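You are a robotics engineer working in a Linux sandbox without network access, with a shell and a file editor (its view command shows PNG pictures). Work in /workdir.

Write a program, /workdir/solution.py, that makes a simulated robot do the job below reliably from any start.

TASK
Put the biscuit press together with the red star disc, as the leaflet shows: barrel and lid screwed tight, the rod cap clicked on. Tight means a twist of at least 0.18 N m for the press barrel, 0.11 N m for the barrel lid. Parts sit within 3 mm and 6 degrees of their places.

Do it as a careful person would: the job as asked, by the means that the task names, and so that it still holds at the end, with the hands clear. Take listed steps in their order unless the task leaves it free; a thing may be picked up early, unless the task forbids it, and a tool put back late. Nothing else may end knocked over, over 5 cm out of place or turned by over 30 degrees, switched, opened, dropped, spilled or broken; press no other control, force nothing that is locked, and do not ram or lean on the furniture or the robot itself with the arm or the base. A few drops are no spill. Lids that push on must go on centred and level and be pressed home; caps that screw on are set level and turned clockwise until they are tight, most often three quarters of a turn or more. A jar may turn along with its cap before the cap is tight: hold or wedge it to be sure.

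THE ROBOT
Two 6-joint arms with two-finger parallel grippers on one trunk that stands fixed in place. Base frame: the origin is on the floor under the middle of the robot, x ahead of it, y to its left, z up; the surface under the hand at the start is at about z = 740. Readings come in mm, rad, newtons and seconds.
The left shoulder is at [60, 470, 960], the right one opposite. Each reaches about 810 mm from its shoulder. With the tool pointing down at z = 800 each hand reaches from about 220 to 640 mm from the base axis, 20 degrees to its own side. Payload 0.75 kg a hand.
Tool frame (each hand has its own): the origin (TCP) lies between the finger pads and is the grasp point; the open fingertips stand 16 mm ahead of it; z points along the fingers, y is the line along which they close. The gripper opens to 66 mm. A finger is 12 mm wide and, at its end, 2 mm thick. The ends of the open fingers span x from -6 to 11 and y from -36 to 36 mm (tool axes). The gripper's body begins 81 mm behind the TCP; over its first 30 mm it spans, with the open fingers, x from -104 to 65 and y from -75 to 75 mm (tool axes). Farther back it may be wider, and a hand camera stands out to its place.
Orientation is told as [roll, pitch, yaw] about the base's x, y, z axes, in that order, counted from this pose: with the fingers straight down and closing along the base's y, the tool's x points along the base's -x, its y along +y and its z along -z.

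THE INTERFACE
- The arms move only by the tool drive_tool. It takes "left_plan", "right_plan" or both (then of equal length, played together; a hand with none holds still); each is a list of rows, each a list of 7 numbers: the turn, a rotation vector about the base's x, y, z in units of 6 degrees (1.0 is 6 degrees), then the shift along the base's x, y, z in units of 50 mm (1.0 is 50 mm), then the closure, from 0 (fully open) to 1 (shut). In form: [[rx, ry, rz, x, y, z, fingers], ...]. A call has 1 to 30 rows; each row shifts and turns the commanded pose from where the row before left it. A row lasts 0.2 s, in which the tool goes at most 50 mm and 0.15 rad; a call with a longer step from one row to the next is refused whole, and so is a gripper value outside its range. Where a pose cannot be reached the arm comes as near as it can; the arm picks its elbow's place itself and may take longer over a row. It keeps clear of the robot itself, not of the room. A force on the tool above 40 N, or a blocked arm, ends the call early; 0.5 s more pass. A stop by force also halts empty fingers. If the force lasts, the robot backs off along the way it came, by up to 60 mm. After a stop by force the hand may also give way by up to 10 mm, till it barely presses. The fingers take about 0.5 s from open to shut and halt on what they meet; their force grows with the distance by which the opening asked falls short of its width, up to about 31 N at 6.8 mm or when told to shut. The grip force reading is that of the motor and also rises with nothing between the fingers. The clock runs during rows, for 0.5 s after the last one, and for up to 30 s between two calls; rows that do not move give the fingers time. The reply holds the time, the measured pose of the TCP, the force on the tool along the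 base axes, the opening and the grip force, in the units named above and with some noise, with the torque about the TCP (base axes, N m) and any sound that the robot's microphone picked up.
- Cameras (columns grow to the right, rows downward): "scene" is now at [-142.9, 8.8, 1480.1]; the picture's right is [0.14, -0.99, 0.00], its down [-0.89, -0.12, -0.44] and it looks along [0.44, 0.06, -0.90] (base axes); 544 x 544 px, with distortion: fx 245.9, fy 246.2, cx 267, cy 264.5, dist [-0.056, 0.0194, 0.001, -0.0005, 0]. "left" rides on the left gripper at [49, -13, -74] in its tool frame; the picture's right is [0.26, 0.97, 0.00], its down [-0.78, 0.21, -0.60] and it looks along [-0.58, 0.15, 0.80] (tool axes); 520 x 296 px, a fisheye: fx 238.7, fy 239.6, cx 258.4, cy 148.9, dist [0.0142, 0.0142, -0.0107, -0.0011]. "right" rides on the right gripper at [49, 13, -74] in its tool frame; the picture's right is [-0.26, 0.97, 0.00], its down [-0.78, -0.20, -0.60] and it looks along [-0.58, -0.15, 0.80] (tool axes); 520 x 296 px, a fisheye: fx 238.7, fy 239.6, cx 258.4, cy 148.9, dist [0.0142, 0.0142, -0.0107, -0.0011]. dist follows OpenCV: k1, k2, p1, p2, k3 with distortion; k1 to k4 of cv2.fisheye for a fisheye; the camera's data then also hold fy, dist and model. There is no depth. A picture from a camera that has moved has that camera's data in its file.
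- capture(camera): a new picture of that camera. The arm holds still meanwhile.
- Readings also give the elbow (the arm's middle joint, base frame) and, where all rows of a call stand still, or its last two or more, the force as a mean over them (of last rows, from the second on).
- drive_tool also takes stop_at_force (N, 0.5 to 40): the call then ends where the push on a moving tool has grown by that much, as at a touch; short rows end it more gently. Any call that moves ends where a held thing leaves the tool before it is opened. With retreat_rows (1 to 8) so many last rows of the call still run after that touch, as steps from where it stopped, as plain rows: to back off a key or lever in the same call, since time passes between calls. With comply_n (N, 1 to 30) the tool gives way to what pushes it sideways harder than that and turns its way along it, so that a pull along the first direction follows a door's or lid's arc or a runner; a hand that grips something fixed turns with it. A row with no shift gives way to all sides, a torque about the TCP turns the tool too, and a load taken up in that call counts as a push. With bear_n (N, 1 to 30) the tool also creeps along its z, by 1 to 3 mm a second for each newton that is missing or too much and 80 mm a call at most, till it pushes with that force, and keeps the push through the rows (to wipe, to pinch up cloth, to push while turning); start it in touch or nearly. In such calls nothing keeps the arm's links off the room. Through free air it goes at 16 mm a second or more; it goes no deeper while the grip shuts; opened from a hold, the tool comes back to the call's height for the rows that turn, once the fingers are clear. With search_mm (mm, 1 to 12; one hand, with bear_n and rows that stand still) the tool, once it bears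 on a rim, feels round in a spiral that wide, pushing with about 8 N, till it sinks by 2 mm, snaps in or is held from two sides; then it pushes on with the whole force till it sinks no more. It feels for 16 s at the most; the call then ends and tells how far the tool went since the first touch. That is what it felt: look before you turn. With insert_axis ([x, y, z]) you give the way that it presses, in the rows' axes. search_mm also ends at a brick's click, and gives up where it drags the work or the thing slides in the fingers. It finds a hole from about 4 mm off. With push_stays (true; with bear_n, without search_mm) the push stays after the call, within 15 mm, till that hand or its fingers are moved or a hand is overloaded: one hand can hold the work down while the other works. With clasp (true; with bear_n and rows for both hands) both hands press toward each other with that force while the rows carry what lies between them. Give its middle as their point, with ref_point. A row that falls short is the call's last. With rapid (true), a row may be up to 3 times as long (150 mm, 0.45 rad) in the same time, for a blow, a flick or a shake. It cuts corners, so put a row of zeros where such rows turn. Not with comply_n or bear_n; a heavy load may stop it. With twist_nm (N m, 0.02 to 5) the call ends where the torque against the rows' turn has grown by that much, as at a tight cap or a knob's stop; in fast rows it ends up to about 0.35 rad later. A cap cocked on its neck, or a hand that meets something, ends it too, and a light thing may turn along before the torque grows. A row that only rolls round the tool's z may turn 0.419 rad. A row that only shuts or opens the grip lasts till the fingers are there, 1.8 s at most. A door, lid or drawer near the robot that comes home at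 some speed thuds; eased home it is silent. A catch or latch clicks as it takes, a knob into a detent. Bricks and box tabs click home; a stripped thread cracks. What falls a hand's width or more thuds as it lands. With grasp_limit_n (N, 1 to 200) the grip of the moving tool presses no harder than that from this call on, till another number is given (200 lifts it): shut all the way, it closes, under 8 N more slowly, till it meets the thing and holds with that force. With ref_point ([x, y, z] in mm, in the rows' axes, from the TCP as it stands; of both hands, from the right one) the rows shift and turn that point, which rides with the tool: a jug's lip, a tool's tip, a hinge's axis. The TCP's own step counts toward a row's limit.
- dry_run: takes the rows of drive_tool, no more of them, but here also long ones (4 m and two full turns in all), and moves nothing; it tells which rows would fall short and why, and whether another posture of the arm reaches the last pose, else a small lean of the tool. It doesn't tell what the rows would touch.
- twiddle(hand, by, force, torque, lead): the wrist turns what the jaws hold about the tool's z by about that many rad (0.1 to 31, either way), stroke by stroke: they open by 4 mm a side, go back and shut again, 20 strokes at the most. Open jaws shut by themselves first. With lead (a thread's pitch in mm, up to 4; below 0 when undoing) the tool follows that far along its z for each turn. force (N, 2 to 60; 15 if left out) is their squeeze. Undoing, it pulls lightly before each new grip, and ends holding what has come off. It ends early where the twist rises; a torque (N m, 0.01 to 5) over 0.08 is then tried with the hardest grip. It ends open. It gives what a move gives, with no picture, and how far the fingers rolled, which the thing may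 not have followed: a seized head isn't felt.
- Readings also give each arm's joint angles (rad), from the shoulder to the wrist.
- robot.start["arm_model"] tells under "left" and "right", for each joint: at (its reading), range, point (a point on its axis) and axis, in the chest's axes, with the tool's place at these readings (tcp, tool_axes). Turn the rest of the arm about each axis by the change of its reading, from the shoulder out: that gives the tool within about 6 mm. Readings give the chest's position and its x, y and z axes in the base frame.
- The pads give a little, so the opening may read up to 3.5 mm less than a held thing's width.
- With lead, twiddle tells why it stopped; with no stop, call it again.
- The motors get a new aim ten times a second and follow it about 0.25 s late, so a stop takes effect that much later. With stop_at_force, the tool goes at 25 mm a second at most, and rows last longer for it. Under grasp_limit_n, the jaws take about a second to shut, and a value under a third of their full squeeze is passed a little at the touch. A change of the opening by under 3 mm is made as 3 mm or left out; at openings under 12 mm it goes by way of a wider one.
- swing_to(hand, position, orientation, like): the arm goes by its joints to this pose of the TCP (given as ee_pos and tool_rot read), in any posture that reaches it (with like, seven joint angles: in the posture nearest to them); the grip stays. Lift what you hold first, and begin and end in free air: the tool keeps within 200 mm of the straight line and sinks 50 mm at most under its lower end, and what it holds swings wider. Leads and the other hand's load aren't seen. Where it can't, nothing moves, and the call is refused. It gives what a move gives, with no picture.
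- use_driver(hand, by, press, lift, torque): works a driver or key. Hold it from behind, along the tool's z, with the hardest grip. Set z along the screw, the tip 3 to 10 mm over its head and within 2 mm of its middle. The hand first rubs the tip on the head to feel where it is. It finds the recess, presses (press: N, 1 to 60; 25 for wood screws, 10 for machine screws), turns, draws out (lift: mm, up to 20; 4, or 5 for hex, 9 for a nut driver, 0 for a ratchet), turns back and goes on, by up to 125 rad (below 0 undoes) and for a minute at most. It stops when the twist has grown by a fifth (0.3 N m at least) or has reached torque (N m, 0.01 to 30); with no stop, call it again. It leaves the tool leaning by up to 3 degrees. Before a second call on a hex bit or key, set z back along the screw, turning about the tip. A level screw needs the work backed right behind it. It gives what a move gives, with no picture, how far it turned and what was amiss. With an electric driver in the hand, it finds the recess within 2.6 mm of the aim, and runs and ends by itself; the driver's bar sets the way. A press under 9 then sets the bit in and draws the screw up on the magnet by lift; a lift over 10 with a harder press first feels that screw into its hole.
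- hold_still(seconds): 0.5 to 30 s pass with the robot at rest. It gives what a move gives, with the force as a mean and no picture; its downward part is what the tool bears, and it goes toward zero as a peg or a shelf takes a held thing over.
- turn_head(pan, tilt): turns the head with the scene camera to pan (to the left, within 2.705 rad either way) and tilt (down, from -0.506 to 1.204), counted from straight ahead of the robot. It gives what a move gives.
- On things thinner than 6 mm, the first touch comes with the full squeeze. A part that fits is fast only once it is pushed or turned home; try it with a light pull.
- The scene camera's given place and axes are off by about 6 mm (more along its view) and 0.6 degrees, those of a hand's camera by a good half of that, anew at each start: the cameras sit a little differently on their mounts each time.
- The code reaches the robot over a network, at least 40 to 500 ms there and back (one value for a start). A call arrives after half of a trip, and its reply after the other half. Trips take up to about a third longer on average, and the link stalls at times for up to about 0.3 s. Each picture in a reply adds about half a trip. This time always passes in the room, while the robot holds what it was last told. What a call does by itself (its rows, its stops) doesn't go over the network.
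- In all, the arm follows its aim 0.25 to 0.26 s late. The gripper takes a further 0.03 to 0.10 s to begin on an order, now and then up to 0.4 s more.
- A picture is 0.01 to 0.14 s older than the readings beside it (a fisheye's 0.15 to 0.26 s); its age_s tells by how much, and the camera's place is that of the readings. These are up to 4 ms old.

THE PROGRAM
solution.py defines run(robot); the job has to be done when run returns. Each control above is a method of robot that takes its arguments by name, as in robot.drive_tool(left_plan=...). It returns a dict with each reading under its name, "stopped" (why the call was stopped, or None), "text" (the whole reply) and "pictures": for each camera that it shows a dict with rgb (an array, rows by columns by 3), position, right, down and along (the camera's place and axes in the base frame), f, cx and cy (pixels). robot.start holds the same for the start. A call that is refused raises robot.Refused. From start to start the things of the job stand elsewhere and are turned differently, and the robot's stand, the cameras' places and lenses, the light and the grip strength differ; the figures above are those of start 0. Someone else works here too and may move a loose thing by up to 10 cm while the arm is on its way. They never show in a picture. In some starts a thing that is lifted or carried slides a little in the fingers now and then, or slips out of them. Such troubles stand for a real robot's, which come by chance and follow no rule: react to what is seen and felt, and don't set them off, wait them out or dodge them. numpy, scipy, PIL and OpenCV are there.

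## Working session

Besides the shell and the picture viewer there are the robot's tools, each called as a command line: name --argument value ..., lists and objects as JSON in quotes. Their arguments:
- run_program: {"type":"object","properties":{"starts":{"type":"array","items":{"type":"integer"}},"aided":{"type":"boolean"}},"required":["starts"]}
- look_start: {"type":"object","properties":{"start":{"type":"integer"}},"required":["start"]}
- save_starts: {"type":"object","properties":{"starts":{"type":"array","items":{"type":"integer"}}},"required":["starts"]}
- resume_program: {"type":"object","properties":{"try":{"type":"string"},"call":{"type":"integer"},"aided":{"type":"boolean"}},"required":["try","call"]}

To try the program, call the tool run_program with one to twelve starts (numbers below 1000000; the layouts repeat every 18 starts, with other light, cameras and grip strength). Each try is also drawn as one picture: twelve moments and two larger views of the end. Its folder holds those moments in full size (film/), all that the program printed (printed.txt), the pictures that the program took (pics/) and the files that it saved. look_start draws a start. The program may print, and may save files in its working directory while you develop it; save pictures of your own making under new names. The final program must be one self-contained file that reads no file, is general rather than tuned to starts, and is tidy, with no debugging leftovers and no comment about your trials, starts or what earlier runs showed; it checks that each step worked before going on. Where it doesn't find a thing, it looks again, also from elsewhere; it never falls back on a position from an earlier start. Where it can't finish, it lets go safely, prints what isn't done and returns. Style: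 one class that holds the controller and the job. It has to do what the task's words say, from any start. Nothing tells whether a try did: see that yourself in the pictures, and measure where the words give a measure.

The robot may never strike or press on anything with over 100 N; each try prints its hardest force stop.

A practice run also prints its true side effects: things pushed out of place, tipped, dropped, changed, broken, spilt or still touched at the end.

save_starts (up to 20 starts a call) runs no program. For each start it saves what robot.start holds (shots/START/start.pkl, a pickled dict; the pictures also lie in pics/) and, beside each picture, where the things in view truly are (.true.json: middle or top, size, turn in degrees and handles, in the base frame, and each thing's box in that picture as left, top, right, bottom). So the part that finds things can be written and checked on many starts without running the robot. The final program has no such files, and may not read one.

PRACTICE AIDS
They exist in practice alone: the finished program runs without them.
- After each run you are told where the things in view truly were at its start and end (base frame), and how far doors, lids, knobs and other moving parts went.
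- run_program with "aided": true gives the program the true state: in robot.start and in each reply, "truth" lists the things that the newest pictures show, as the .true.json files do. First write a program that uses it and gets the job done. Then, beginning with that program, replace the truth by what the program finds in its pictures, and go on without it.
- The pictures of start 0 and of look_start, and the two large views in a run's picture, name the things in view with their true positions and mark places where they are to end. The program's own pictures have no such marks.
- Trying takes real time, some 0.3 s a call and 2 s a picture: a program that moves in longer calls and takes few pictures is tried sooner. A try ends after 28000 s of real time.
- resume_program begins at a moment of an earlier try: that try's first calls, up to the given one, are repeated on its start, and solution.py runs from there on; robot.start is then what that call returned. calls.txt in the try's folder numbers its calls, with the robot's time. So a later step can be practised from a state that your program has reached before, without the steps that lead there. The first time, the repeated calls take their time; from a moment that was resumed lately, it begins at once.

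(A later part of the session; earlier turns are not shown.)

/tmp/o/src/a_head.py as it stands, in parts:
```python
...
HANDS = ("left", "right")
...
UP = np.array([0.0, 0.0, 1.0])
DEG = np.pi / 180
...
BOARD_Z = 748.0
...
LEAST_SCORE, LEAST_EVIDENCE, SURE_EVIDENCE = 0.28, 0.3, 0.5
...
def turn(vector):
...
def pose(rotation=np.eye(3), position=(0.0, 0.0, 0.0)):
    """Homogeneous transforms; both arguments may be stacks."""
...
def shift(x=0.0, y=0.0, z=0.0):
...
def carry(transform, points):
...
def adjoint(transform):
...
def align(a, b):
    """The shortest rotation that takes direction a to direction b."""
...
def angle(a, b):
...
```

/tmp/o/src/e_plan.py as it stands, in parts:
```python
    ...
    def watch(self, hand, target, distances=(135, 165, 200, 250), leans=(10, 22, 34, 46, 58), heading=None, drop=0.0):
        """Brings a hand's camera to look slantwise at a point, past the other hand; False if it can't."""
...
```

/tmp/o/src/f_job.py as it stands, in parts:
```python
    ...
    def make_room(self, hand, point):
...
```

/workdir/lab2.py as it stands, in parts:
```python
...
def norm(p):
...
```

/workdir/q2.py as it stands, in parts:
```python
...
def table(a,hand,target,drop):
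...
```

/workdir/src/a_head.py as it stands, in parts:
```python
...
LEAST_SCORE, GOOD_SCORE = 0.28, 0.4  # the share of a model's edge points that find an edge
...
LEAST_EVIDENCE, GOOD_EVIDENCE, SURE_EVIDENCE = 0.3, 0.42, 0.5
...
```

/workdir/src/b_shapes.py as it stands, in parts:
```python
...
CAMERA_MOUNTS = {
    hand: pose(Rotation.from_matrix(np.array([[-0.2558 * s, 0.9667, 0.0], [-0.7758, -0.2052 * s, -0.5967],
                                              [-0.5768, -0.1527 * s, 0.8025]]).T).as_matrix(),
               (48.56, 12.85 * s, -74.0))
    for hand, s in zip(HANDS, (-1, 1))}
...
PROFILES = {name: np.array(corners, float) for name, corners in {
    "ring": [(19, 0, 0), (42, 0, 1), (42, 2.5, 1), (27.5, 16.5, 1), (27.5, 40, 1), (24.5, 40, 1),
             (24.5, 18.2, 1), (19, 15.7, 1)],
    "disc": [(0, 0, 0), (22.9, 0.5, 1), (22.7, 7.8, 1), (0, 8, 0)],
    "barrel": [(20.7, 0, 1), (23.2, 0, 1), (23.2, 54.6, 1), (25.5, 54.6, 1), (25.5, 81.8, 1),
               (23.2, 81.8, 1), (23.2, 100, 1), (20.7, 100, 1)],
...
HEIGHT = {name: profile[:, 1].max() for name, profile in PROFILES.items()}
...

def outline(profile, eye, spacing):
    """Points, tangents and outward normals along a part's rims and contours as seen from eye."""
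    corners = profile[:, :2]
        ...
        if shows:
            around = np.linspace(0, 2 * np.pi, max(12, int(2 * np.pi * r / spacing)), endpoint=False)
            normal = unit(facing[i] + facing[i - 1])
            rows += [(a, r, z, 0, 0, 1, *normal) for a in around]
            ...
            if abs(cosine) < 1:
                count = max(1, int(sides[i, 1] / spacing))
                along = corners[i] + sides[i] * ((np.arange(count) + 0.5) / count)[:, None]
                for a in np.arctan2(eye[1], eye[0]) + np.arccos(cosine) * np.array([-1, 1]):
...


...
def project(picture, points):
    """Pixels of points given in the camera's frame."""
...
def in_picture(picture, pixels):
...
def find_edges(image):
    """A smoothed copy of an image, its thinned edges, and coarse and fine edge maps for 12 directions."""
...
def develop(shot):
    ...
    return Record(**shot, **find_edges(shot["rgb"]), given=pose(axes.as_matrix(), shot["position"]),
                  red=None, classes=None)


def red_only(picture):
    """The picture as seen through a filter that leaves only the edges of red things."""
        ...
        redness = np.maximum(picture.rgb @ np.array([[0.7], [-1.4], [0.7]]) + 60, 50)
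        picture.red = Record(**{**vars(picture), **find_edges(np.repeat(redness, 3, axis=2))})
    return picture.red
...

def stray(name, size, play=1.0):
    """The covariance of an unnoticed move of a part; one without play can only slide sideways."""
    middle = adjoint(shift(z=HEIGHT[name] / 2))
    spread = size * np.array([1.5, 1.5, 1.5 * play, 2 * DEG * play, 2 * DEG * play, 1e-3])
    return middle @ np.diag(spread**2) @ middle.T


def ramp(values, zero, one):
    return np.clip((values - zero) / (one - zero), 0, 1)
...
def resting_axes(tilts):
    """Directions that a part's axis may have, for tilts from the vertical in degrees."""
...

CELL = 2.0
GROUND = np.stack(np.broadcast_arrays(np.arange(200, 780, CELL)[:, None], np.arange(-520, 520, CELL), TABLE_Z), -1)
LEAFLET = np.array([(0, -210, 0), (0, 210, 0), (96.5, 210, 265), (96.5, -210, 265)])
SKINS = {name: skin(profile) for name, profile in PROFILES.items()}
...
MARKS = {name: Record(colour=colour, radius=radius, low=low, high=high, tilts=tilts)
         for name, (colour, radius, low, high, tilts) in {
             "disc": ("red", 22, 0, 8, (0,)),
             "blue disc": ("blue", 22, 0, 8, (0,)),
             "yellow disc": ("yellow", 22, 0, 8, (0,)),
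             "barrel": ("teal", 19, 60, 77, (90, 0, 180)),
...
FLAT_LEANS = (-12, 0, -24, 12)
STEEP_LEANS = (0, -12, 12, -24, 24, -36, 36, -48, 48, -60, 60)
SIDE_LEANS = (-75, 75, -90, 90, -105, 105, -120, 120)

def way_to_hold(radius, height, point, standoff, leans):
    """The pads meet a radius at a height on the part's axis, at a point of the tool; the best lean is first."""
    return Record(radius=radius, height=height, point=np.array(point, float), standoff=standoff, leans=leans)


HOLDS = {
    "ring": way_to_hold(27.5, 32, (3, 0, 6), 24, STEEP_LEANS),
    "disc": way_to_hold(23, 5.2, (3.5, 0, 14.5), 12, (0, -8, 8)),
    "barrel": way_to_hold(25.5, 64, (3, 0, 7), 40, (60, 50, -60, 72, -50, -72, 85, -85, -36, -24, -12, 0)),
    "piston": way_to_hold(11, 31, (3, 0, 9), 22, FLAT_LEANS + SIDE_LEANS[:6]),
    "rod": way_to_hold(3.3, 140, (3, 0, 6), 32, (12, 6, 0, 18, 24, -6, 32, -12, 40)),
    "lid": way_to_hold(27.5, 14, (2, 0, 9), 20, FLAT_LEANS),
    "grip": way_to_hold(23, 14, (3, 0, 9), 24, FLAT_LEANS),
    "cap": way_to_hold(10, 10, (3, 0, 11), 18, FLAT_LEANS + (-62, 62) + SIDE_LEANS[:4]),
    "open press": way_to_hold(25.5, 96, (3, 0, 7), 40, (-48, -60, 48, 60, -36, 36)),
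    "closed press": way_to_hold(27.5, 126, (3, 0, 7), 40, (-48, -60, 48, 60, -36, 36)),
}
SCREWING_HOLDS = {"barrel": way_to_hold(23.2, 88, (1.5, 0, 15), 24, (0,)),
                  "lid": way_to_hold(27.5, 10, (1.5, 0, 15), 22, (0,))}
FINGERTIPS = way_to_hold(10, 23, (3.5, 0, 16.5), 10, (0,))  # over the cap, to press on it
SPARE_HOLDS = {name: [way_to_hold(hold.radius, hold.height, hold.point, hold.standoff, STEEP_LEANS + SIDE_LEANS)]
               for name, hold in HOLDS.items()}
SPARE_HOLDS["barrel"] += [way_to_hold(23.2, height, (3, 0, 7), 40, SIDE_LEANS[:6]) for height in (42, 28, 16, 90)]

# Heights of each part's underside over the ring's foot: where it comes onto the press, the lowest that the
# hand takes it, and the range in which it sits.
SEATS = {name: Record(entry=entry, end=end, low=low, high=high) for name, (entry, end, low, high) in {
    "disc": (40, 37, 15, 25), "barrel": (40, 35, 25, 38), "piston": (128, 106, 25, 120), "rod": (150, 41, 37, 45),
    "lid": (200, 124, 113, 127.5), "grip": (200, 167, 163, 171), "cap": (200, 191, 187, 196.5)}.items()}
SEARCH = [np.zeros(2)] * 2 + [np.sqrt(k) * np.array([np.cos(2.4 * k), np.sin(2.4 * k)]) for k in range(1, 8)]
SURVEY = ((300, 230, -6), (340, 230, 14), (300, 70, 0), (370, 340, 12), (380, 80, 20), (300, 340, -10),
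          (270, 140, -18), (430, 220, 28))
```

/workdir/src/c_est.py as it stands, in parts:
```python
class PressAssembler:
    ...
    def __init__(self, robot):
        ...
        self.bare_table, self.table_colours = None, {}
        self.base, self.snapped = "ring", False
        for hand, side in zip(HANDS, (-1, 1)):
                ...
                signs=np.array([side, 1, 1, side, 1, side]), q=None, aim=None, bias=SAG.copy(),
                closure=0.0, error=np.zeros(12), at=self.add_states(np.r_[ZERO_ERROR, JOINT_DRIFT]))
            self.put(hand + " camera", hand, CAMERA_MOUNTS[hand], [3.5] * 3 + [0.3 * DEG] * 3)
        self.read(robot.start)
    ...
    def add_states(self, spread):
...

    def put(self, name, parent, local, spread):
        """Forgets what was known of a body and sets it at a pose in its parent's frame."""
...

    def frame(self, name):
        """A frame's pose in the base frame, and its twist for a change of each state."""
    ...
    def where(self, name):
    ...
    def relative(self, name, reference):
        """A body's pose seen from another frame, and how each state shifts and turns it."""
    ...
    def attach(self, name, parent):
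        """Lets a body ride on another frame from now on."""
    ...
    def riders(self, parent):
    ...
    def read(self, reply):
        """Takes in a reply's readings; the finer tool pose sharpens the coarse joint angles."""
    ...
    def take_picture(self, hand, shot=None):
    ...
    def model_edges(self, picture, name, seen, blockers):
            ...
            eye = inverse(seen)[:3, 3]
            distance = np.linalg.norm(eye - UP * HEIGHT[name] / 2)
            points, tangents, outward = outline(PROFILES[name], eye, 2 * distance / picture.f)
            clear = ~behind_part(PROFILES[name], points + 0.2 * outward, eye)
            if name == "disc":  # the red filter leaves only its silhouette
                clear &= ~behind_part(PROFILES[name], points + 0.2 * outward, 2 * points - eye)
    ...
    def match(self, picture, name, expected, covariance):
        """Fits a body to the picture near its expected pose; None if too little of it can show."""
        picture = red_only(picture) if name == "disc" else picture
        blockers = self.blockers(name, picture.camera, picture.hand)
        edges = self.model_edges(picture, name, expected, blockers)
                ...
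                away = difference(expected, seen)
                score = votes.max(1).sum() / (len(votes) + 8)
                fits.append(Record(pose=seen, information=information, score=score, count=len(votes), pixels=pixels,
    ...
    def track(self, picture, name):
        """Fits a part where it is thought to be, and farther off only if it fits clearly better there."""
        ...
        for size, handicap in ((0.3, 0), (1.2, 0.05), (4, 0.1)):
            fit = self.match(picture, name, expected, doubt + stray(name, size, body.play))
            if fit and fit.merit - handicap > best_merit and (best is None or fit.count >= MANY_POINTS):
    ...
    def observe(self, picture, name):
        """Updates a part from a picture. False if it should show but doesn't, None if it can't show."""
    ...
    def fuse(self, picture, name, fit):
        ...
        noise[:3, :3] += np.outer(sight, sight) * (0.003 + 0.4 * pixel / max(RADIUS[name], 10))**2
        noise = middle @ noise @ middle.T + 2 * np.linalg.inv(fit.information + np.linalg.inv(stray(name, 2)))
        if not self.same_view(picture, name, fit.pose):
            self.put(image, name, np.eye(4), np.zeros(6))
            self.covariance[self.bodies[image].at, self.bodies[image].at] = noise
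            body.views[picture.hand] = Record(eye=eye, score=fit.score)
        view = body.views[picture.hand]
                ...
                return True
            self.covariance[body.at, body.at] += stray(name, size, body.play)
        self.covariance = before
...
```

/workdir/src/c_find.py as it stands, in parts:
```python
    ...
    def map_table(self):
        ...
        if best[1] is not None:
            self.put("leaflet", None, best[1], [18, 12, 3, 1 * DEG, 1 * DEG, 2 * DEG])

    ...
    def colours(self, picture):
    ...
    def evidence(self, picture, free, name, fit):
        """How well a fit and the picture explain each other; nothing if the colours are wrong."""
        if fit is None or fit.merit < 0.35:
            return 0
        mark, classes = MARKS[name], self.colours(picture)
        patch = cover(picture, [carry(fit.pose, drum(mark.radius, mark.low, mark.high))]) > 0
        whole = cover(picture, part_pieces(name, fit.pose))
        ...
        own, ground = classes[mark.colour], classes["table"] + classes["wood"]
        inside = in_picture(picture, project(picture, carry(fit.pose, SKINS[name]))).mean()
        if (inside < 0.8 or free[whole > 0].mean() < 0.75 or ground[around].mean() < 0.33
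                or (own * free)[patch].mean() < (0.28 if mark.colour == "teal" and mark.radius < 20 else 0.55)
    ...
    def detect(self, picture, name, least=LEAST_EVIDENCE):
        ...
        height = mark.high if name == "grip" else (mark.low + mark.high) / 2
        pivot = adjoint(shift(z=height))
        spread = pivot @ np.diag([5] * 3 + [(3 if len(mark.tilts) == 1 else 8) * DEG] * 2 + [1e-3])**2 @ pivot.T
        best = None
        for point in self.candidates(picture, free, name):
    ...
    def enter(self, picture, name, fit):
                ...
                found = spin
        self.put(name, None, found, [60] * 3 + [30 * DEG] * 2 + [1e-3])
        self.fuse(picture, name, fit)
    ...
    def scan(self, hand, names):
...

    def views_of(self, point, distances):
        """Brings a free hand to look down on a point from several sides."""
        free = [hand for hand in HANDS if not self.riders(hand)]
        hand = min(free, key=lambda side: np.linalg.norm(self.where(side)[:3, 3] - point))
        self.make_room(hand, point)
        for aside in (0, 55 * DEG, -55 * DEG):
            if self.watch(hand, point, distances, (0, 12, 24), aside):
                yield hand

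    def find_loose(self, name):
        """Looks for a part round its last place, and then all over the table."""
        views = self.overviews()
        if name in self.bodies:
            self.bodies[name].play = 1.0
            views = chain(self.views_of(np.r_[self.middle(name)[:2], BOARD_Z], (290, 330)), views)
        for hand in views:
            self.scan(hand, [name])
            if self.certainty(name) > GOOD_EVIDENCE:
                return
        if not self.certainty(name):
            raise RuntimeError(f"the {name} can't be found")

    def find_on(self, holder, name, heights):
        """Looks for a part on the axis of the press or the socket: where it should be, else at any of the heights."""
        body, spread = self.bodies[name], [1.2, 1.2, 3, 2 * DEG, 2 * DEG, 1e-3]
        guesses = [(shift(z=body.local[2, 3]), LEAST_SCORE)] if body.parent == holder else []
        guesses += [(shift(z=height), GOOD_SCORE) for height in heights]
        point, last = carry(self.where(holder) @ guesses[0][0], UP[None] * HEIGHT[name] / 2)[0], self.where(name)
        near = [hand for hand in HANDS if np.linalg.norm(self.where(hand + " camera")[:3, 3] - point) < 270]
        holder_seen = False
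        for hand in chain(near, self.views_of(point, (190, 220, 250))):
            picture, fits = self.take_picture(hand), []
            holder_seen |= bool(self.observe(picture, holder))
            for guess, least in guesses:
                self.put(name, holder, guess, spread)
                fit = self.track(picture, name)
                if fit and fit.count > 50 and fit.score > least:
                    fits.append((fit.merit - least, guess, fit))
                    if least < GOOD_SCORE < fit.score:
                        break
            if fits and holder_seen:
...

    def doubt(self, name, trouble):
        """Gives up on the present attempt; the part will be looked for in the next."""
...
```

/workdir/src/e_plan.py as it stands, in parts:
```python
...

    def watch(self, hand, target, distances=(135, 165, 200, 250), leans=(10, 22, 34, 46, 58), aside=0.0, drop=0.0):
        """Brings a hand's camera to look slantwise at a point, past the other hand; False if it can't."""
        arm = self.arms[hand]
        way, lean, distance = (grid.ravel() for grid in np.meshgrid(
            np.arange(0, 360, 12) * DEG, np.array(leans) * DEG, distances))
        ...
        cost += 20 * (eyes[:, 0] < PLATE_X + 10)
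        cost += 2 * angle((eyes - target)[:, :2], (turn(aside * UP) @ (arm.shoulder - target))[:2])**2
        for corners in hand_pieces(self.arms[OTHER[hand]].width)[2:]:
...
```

```bash
cd /workdir && cp -r src old/src_019 && python3 - <<'E'
import re
def sub(f,a,b,n=1):
    s=open('src/'+f).read(); assert s.count(a)>=1,(f,a); 
    if n==1: assert s.count(a)==1,(f,a,s.count(a))
    open('src/'+f,'w').write(s.replace(a,b))
sub('b_shapes.py','''def outline(profile, eye, spacing):
    """Points, tangents and outward normals along a part's rims and contours as seen from eye."""''','''def outline(profile, eye, pitch):
    """Points, tangents and outward normals along a part's rims and contours, `pitch` rad apart as seen from eye."""''')
sub('b_shapes.py','''            around = np.linspace(0, 2 * np.pi, max(12, int(2 * np.pi * r / spacing)), endpoint=False)
''','''            spacing = pitch * max(np.linalg.norm(eye - z * UP), 40)
            around = np.linspace(0, 2 * np.pi, max(12, int(2 * np.pi * r / spacing)), endpoint=False)
''')
sub('b_shapes.py','''                count = max(1, int(sides[i, 1] / spacing))
''','''                count = max(1, int(angle(eye - z * UP, eye - (z + sides[i, 1]) * UP) / pitch))
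''')
sub('b_shapes.py','''def stray(name, size, play=1.0):
    """The covariance of an unnoticed move of a part; one without play can only slide sideways."""
    middle = adjoint(shift(z=HEIGHT[name] / 2))
    spread = size * np.array([1.5, 1.5, 1.5 * play, 2 * DEG * play, 2 * DEG * play, 1e-3])
    return middle @ np.diag(spread**2) @ middle.T
''','''def spread_at(pivot, spread):
    """The covariance of a small move that is given by its six spreads in a frame `pivot`."""
    return adjoint(pivot) @ np.diag(np.square(spread)) @ adjoint(pivot).T


def slack(sideways, along, tilt, height=0.0):
    """The covariance of a part's move: across and along its axis, and by degrees about a point on that axis."""
    return spread_at(shift(z=height), [sideways, sideways, along, tilt * DEG, tilt * DEG, 1e-3])
''')
sub('c_est.py','''            distance = np.linalg.norm(eye - UP * HEIGHT[name] / 2)
            points, tangents, outward = outline(PROFILES[name], eye, 2 * distance / picture.f)
''','''            points, tangents, outward = outline(PROFILES[name], eye, 2 / picture.f)
''')
E
cat dv.py; cat det.sh; cat det.py
```

```text
import os; os.environ['OMP_NUM_THREADS']='1'; os.environ['OPENBLAS_NUM_THREADS']='1'
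import glob,pickle,time,json,sys
exec(''.join(open(f).read() for f in sorted(glob.glob('/workdir/src/[a-l]_*.py'))))
np.set_printoptions(precision=2,suppress=True,linewidth=200)
def sheet(ims,out,cols=5):
    ims=list(ims)
    while len(ims)%cols: ims.append(ims[0]*0)
    cv2.imwrite(out,np.vstack([np.hstack(ims[i:i+cols]) for i in range(0,len(ims),cols)]))
def big(p,k=2,g=1.): return cv2.resize((255*(p.rgb[:,:,::-1]/255.)**g).astype(np.uint8),None,fx=k,fy=k,interpolation=cv2.INTER_CUBIC)
def dots(im,px,k=2,c=(255,0,255)):
    for u in px: cv2.circle(im,tuple(((u*k+(k-1)/2)*16).round().astype(int).tolist()),12,c,-1,cv2.LINE_AA,4)
TN = {'biscuit press foot ring': 'ring', 'red star disc': 'disc', 'piston': 'piston', 'press barrel': 'barrel', 'barrel lid': 'lid', 'wooden palm grip': 'grip', 'rod cap': 'cap', 'plunger rod': 'rod', 'leaflet': 'leaflet', 'yellow round disc': 'yellow disc', 'blue flower disc': 'blue disc'}
(python3 det.py 0 2 ${1:-0} > d0.txt 2>&1 & python3 det.py 1 2 ${1:-0} > d1.txt 2>&1; wait); cat d0.txt d1.txt | sort -n
python3 -c "
exec(open('dv.py').read()); ims=sum([pickle.load(open(f'ims{i}.pkl','rb')) for i in (0,1)],[]); print(len(ims)); sheet(ims,'v/m.png',12)"
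exec(open('lab.py').read().split("if __name__")[0])
TN={'blue disc':'blue','yellow disc':'yellow','racked rod':'rod'}
ims=[]; W=[]
for d in sorted(glob.glob('runs/00[89]_start*'))[int(sys.argv[1])::int(sys.argv[2])]:
    t0=time.time()
    L=pickle.load(open(d+'/log.pkl','rb')); truth=L['states'][-1]['truth']; S=pickle.load(open(d+'/scene.pkl','rb'))
    a=revive(L['states'][2]['state']); a.table_colours={}; a.base='ring'; a.robot=Record(capture=lambda camera:S); a.map_table()
    line=f"{int(d[-2:])-18}"; found={}; lf=''; det=a.detect
    def detect(p,n,least):
        if det(p,n,least):
            ev=a.bodies[n].evidence; found[n]=(i,ev); t=truth.get(TN.get(n,n)); T=a.where(n)
            if np.linalg.norm(carry(T,UP[None]*HEIGHT[n]/2)[0]-t['centre'])>70 or abs(angle(T[:3,2],UP)/DEG-t['tilt'])>15 or ev<float(sys.argv[3]):
                ims.append(crop(a,p,n,a.last_fit.pose,f"{int(d[-2:])-18} {n[:4]} {a.last_fit.merit:.2f} {ev:.2f}",128,2.2))
    a.detect=detect
    for i in (2,5,3,6):
        st=L['states'][i]; p=pic_of(st)
        for h in HANDS: a.arms[h].q=st['state']['arms'][h].q
        a.take_picture=lambda h:p; a.scan(p.hand,AT_THE_START); lf+=f' {a.last_fit.score:.2f}/{a.last_fit.count}' if a.last_fit else ' -'
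    pickle.dump({k:v for k,v in vars(a).items() if k not in ('robot','detect','take_picture','last_fit')},open(f'v/surv{int(d[-2:])-18}.pkl','wb'))
    t=truth.get('leaflet'); T=a.where('leaflet')
    if t: line+=f" leaflet {(carry(T,np.array([[96.5,0,0]]))[0]-t['centre'])[:2].round()} {np.arctan2(T[1,0],T[0,0])/DEG-t['yaw']-90:.1f}"+lf
    for n in AT_THE_START:
        t=truth.get(TN.get(n,n))
        if n not in a.bodies: line+=f' | {n} MISSING'; continue
        T=a.where(n); c=carry(T,UP[None]*HEIGHT[n]/2)[0]; e=np.linalg.norm(c-t['centre']); et=angle(T[:3,2],UP)/DEG-t['tilt']
        line+=f" | {n[:4]}{found[n][0]} {found[n][1]:.2f} {e:.0f},{et:.0f}"+('!!' if e>35 or abs(et)>10 else '')
    print(line,round(time.time()-t0),flush=True)
pickle.dump(W,open(f'v/w{sys.argv[1]}.pkl','wb')); pickle.dump(ims,open(f'ims{sys.argv[1]}.pkl','wb'))
```

```bash
cd /workdir && cat > ed.py <<'E'
def sub(f,a,b,n=1):
    s=open('/workdir/src/'+f).read(); assert s.count(a)>=1,(f,a)
    if n==1: assert s.count(a)==1,(f,a,s.count(a))
    open('/workdir/src/'+f,'w').write(s.replace(a,b))
def swap(f,start,end,b):
    """replace from start up to (not including) end"""
    s=open('/workdir/src/'+f).read(); assert s.count(start)==1,(f,start,s.count(start)); i=s.index(start); j=s.index(end,i+1) if end else len(s)
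    open('/workdir/src/'+f,'w').write(s[:i]+b+s[j:])
E
python3 - <<'E'
from ed import *
# ---- shapes
swap('b_shapes.py','def way_to_hold(','SEARCH = [','''def way_to_hold(radius, height, point, standoff, leans):
    """The pads meet a radius at a height on the part's axis, at a point of the tool; the best lean is first."""
    return Record(radius=radius, height=height, point=np.array(point, float), standoff=standoff, leans=leans)


# The holds with which a part can be put in its place.
HOLDS = {
    "ring": [way_to_hold(27.5, 32, (3, 0, 6), 24, STEEP_LEANS)],
    "disc": [way_to_hold(23, 5.2, (3.5, 0, 14.5), 12, (0, -8, 8))],
    "barrel": [way_to_hold(25.5, 64, (3, 0, 7), 40, (60, 50, -60, 72, -50, -72, 85, -85, -36, -24, -12, 0))],
    "piston": [way_to_hold(11, 31, (3, 0, 9), 22, FLAT_LEANS + SIDE_LEANS[:6])],
    "rod": [way_to_hold(3.3, 140, (3, 0, 6), 32, (12, 6, 0, 18, 24, -6, 32, -12, 40)),
            way_to_hold(3.3, 134, (3.5, 0, 13.5), 25, (-60, 60) + SIDE_LEANS[:4])],
    "lid": [way_to_hold(27.5, 14, (2, 0, 9), 20, FLAT_LEANS)],
    "grip": [way_to_hold(23, 14, (3, 0, 9), 24, FLAT_LEANS)],
    "cap": [way_to_hold(10, 10, (3, 0, 11), 18, FLAT_LEANS + (-62, 62) + SIDE_LEANS[:4])],
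    "open press": [way_to_hold(25.5, 96, (3, 0, 7), 40, (-48, -60, 48, 60, -36, 36))],
    "closed press": [way_to_hold(27.5, 126, (3, 0, 7), 40, (-48, -60, 48, 60, -36, 36))],
}
SCREWING_HOLDS = {"barrel": way_to_hold(23.2, 88, (1.5, 0, 15), 24, (0,)),
                  "lid": way_to_hold(27.5, 10, (1.5, 0, 15), 22, (0,))}
FINGERTIPS = way_to_hold(10, 23, (3.5, 0, 16.5), 10, (0,))  # over the cap, to press on it
SPARE_HOLDS = {name: [way_to_hold(hold.radius, hold.height, hold.point, hold.standoff, STEEP_LEANS + SIDE_LEANS)
                      for hold in holds] for name, holds in HOLDS.items()}
SPARE_HOLDS["barrel"] += [way_to_hold(23.2, height, (3, 0, 7), 40, SIDE_LEANS[:6]) for height in (42, 28, 16, 90)]

# Heights of each part's underside over the ring's foot: where it comes onto the press, the lowest that the
# hand takes it, and the range in which it sits; then the degrees by which it may lean there, and its play.
SEATS = {name: Record(entry=entry, end=end, low=low, high=high, lean=lean * DEG, play=play)
         for name, (entry, end, low, high, lean, play) in {
             "disc": (40, 37, 15, 25, 8, slack(0.4, 0.3, 0.6, 4)),
             "barrel": (40, 35, 25, 38, 8, slack(0.25, 0.3, 0.4, 6)),
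             "piston": (128, 106, 25, 120, 9, slack(0.3, 0.8, 0.9, 6)),
             "rod": (150, 41, 37, 45, 4, slack(0.12, 0.4, 0.9, -7)),
             "lid": (200, 124, 113, 127.5, 8, slack(0.25, 0.3, 0.5, 6)),
             "grip": (200, 167, 163, 171.5, 8, slack(0.2, 0.4, 0.6, 12)),
             "cap": (200, 191, 187, 198, 8, slack(0.25, 0.4, 0.6, 8)),
         }.items()}
STANDING = slack(1.5, 0.07, 0.1)
BEARINGS = np.array([85, 40, 125]) * DEG  # from ahead toward its own side: where a hand watches from
''')
sub('b_shapes.py','''CELL = 2.0
''','''def perches(name):
    """The poses in which a part may have come to rest on the press; the disc may stand aslant in the ring."""
    poses = [shift(z=height) for height in np.arange(SEATS[name].low + 3, SEATS[name].entry + 8, 9)]
    if name == "disc":
        poses += [pose(align(UP, axis), 30 * UP - axis * (4, 4, 0)) @ shift(z=-4) for axis in resting_axes([32])]
    return poses


CELL = 2.0
''')
sub('b_shapes.py','''def ramp(values''','''def free_play(name):
    return slack(1.5, 1.5, 2, HEIGHT.get(name, 0) / 2)


def ramp(values''')
# ---- estimation
sub('c_est.py','''self.put(hand + " camera", hand, CAMERA_MOUNTS[hand], [3.5] * 3 + [0.3 * DEG] * 3)''','''self.put(hand + " camera", hand, CAMERA_MOUNTS[hand], np.diag([3.5] * 3 + [0.3 * DEG] * 3)**2)''')
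sub('c_est.py','''self.base, self.snapped = "ring", False''','''self.base, self.base_placed, self.snapped = "ring", False, False''')
sub('c_est.py','''closure=0.0, error=''','''closure=0.0, hold=None, error=''')
swap('c_est.py','    def put(self','    def frame(','''    def put(self, name, parent, local, doubt, play=None):
        """Forgets what was known of a body and sets it at a pose in its parent's frame.

        Its play is the covariance of a small move that it may make unnoticed.
        """
        at = self.bodies[name].at if name in self.bodies else self.add_states(np.zeros(6))
        self.covariance[at] = self.covariance[:, at] = 0
        self.bodies[name] = Record(parent=parent, local=local, at=at, evidence=0, views={},
                                   play=free_play(name) if play is None else play)
        self.loosen(name, doubt)

    def loosen(self, name, doubt):
        at = self.bodies[name].at
        self.covariance[at, at] += doubt

''')
sub('c_est.py','''            if name == "disc":  # the red filter leaves only its silhouette''','''            if picture.filtered:  # only the silhouette is left''')
sub('c_est.py','''        picture = red_only(picture) if name == "disc" else picture
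''','''        if name == "disc" and name not in self.riders(self.base):  # the ring mirrors its red
            picture = red_only(picture)
''')
sub('b_shapes.py','''red=None, classes=None)''','''red=None, filtered=False, classes=None)''')
sub('b_shapes.py','''**find_edges(np.repeat(redness, 3, axis=2))})''','''**find_edges(np.repeat(redness, 3, axis=2)), "filtered": True})''')
sub('c_est.py','''score = votes.max(1).sum() / (len(votes) + 8)''','''score = votes.max(1).sum() / (max(len(votes), 0.8 * len(edges[0])) + 8)''')
sub('c_est.py','''doubt + stray(name, size, body.play))''','''doubt + size**2 * body.play)''')
sub('c_est.py','''np.linalg.inv(stray(name, 2)))''','''np.linalg.inv(4 * free_play(name)))''')
sub('c_est.py','''            self.put(image, name, np.eye(4), np.zeros(6))
            self.covariance[self.bodies[image].at, self.bodies[image].at] = noise
''','''            self.put(image, name, np.eye(4), noise)
''')
sub('c_est.py','''self.covariance[body.at, body.at] += stray(name, size, body.play)''','''self.loosen(name, size**2 * body.play)''')
# ---- finding
sub('c_find.py','''[18, 12, 3, 1 * DEG, 1 * DEG, 2 * DEG])''','''np.diag([18, 12, 3, 1 * DEG, 1 * DEG, 2 * DEG])**2)''')
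swap('c_find.py','        if fit is None or fit.merit < 0.35:','        mark, classes = MARKS[name], self.colours(picture)\n        patch','''        if (fit is None or fit.merit < 0.35
                or in_picture(picture, project(picture, carry(fit.pose, SKINS[name]))).mean() < 0.8):
            return 0
''')
sub('c_find.py','''        inside = in_picture(picture, project(picture, carry(fit.pose, SKINS[name]))).mean()
        if (inside < 0.8 or free[whole''','''        if (free[whole''')
sub('c_find.py','''        pivot = adjoint(shift(z=height))
        spread = pivot @ np.diag([5] * 3 + [(3 if len(mark.tilts) == 1 else 8) * DEG] * 2 + [1e-3])**2 @ pivot.T
''','''        spread = slack(5, 5, 3 if len(mark.tilts) == 1 else 8, height)
''')
sub('c_find.py','''self.put(name, None, found, [60] * 3 + [30 * DEG] * 2 + [1e-3])''','''self.put(name, None, found, slack(60, 60, 30), STANDING if name == "racked rod" else None)''')
swap('c_find.py','    def views_of(','    def doubt(','''    def views_of(self, point, distances):
        """Brings a free hand to look down on a point from several sides."""
        free = [hand for hand in HANDS if not self.riders(hand)]
        hand = min(free, key=lambda side: np.linalg.norm(self.where(side)[:3, 3] - point))
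        self.make_room(hand, point)
        x, y, _ = self.arms[hand].shoulder - point
        for aside in (0, 55 * DEG, -55 * DEG):
            if self.watch(hand, point, np.arctan2(y, x) + aside, 2, distances, (0, 12, 24)):
                yield hand

    def find_loose(self, name):
        """Looks for a part round its last place, and then all over the table."""
        views = self.overviews()
        self.base_placed &= name != self.base
        if name in self.bodies:
            self.attach(name, None)
            self.bodies[name].play = STANDING if name == "racked rod" else free_play(name)
            views = chain(self.views_of(np.r_[self.middle(name)[:2], BOARD_Z], (290, 330)), views)
        for hand in views:
            self.scan(hand, [name])
            if self.certainty(name) > GOOD_EVIDENCE:
                return
        if not self.certainty(name):
            raise RuntimeError(f"the {name} can't be found")

    def seat(self, name, local, doubt):
        """Tells the filter that a part is on the press, at a pose whose height is known to `doubt`."""
        self.put(name, self.base, local, 6 * SEATS[name].play + slack(0, doubt, 0), SEATS[name].play)
        self.bodies[name].evidence = SURE_EVIDENCE

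    def find_on_press(self, name):
        """Looks for a part on the press: where it should be, else wherever it may have come to rest there."""
        body = self.bodies[name]
        guesses = [(body.local, LEAST_SCORE + 0.05)] if body.parent == self.base else []
        guesses += [(guess, GOOD_SCORE) for guess in perches(name)]
        point, last = carry(self.where(self.base) @ guesses[0][0], UP[None] * HEIGHT[name] / 2)[0], self.where(name)
        near = [hand for hand in HANDS if np.linalg.norm(self.where(hand + " camera")[:3, 3] - point) < 270]
        near.sort(key=lambda hand: np.linalg.norm(self.where(hand)[:3, 3] - point))
        press_seen = False
        for hand in chain(near, self.views_of(point, (190, 220, 250))):
            picture, fits = self.take_picture(hand), []
            press_seen |= bool(self.observe(picture, self.base))
            for guess, least in guesses:
                self.seat(name, guess, 2.5)
                fit = self.track(picture, name)
                if fit and fit.count > 50 and fit.score > least:
                    fits.append((fit.merit - least, guess, fit))
                    if least < GOOD_SCORE and fit.score > GOOD_SCORE + 0.05:
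                        break
            if fits and press_seen:
                _, guess, fit = max(fits, key=lambda option: option[0])
                self.seat(name, guess, 2.5)
                if self.fuse(picture, name, fit):
                    return True
            self.put(name, None, last, free_play(name))
        if not press_seen:
            self.doubt(self.base, "has gone")
        return False

    def locate(self, name):
        """Looks for a part unless its place is well known."""
        if self.certainty(name) > GOOD_EVIDENCE:
            return
        near = name in SEATS and name in self.bodies and np.linalg.norm(self.relative(name, self.base)[0][:2, 3]) < 40
        if not (near and self.find_on_press(name)):
            self.find_loose(name)

''')
# ---- planning
sub('e_plan.py','''    def watch(self, hand, target, distances=(135, 165, 200, 250), leans=(10, 22, 34, 46, 58), aside=0.0, drop=0.0):
        """Brings a hand's camera to look slantwise at a point, past the other hand; False if it can't."""
        arm = self.arms[hand]
''','''    def watch(self, hand, target, bearing, weight, distances=(135, 165, 200, 250), leans=(10, 22, 34, 46, 58),
              drop=0.0):
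        """Brings a hand's camera to look at a point from about a bearing, past the other hand; False if it can't."""
''')
sub('e_plan.py','''cost += 2 * angle((eyes - target)[:, :2], (turn(aside * UP) @ (arm.shoulder - target))[:2])**2''','''cost += weight * angle((eyes - target)[:, :2], (np.cos(bearing), np.sin(bearing)))**2''')
E
grep -n "loosen\|self.put(\|\.play\|self.seat(" src/f_job.py src/g_steps.py src/x_dev.py
```

```text
src/f_job.py:95:        self.arms[hand].hold, self.bodies[name].play = hold, 1.0
src/f_job.py:122:            self.loosen(name, [1] * 3 + [1 * DEG] * 2 + [0])
src/f_job.py:197:        self.loosen(name, [2] * 3 + [3 * DEG] * 2 + [0])
src/f_job.py:223:        self.put(name, self.base, shift(z=height), [3 * play, 3 * play, doubt, 3 * DEG * play, 3 * DEG * play, 1e-3])
src/f_job.py:224:        self.bodies[name].play, self.bodies[name].evidence = play, SURE_EVIDENCE
src/f_job.py:323:        self.put(name, self.base, shift(z=height), np.zeros(6))
src/f_job.py:334:        self.seat(name, self.height_of(name), 0.15, 1.5)
src/f_job.py:356:            self.loosen(self.base, [3, 3, 0, 0, 0, 0])
src/f_job.py:364:            self.loosen(name, [0.2, 0.2, 2, 0, 0, 0])
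src/g_steps.py:9:        if self.bodies[name].play < 1:
src/g_steps.py:22:        self.bodies[name].play = 0.05
src/g_steps.py:28:        self.seat("disc", 20, 0.3)
src/g_steps.py:44:        self.bodies["piston"].play = 0.4
src/g_steps.py:50:            self.put("rod", "socket", np.eye(4), [0.3] * 3 + [0.5 * DEG] * 2 + [1e-3])
src/g_steps.py:55:            self.seat("piston", max(28, min(self.height_of("piston"), self.height_of("rod") - 13)), 0.1)
src/g_steps.py:58:        self.seat("rod", 41, 0.3)
src/g_steps.py:72:        self.seat("rod", 41, 0.12)
src/g_steps.py:90:            self.seat("cap", 192.5, 0.15, 1)
```

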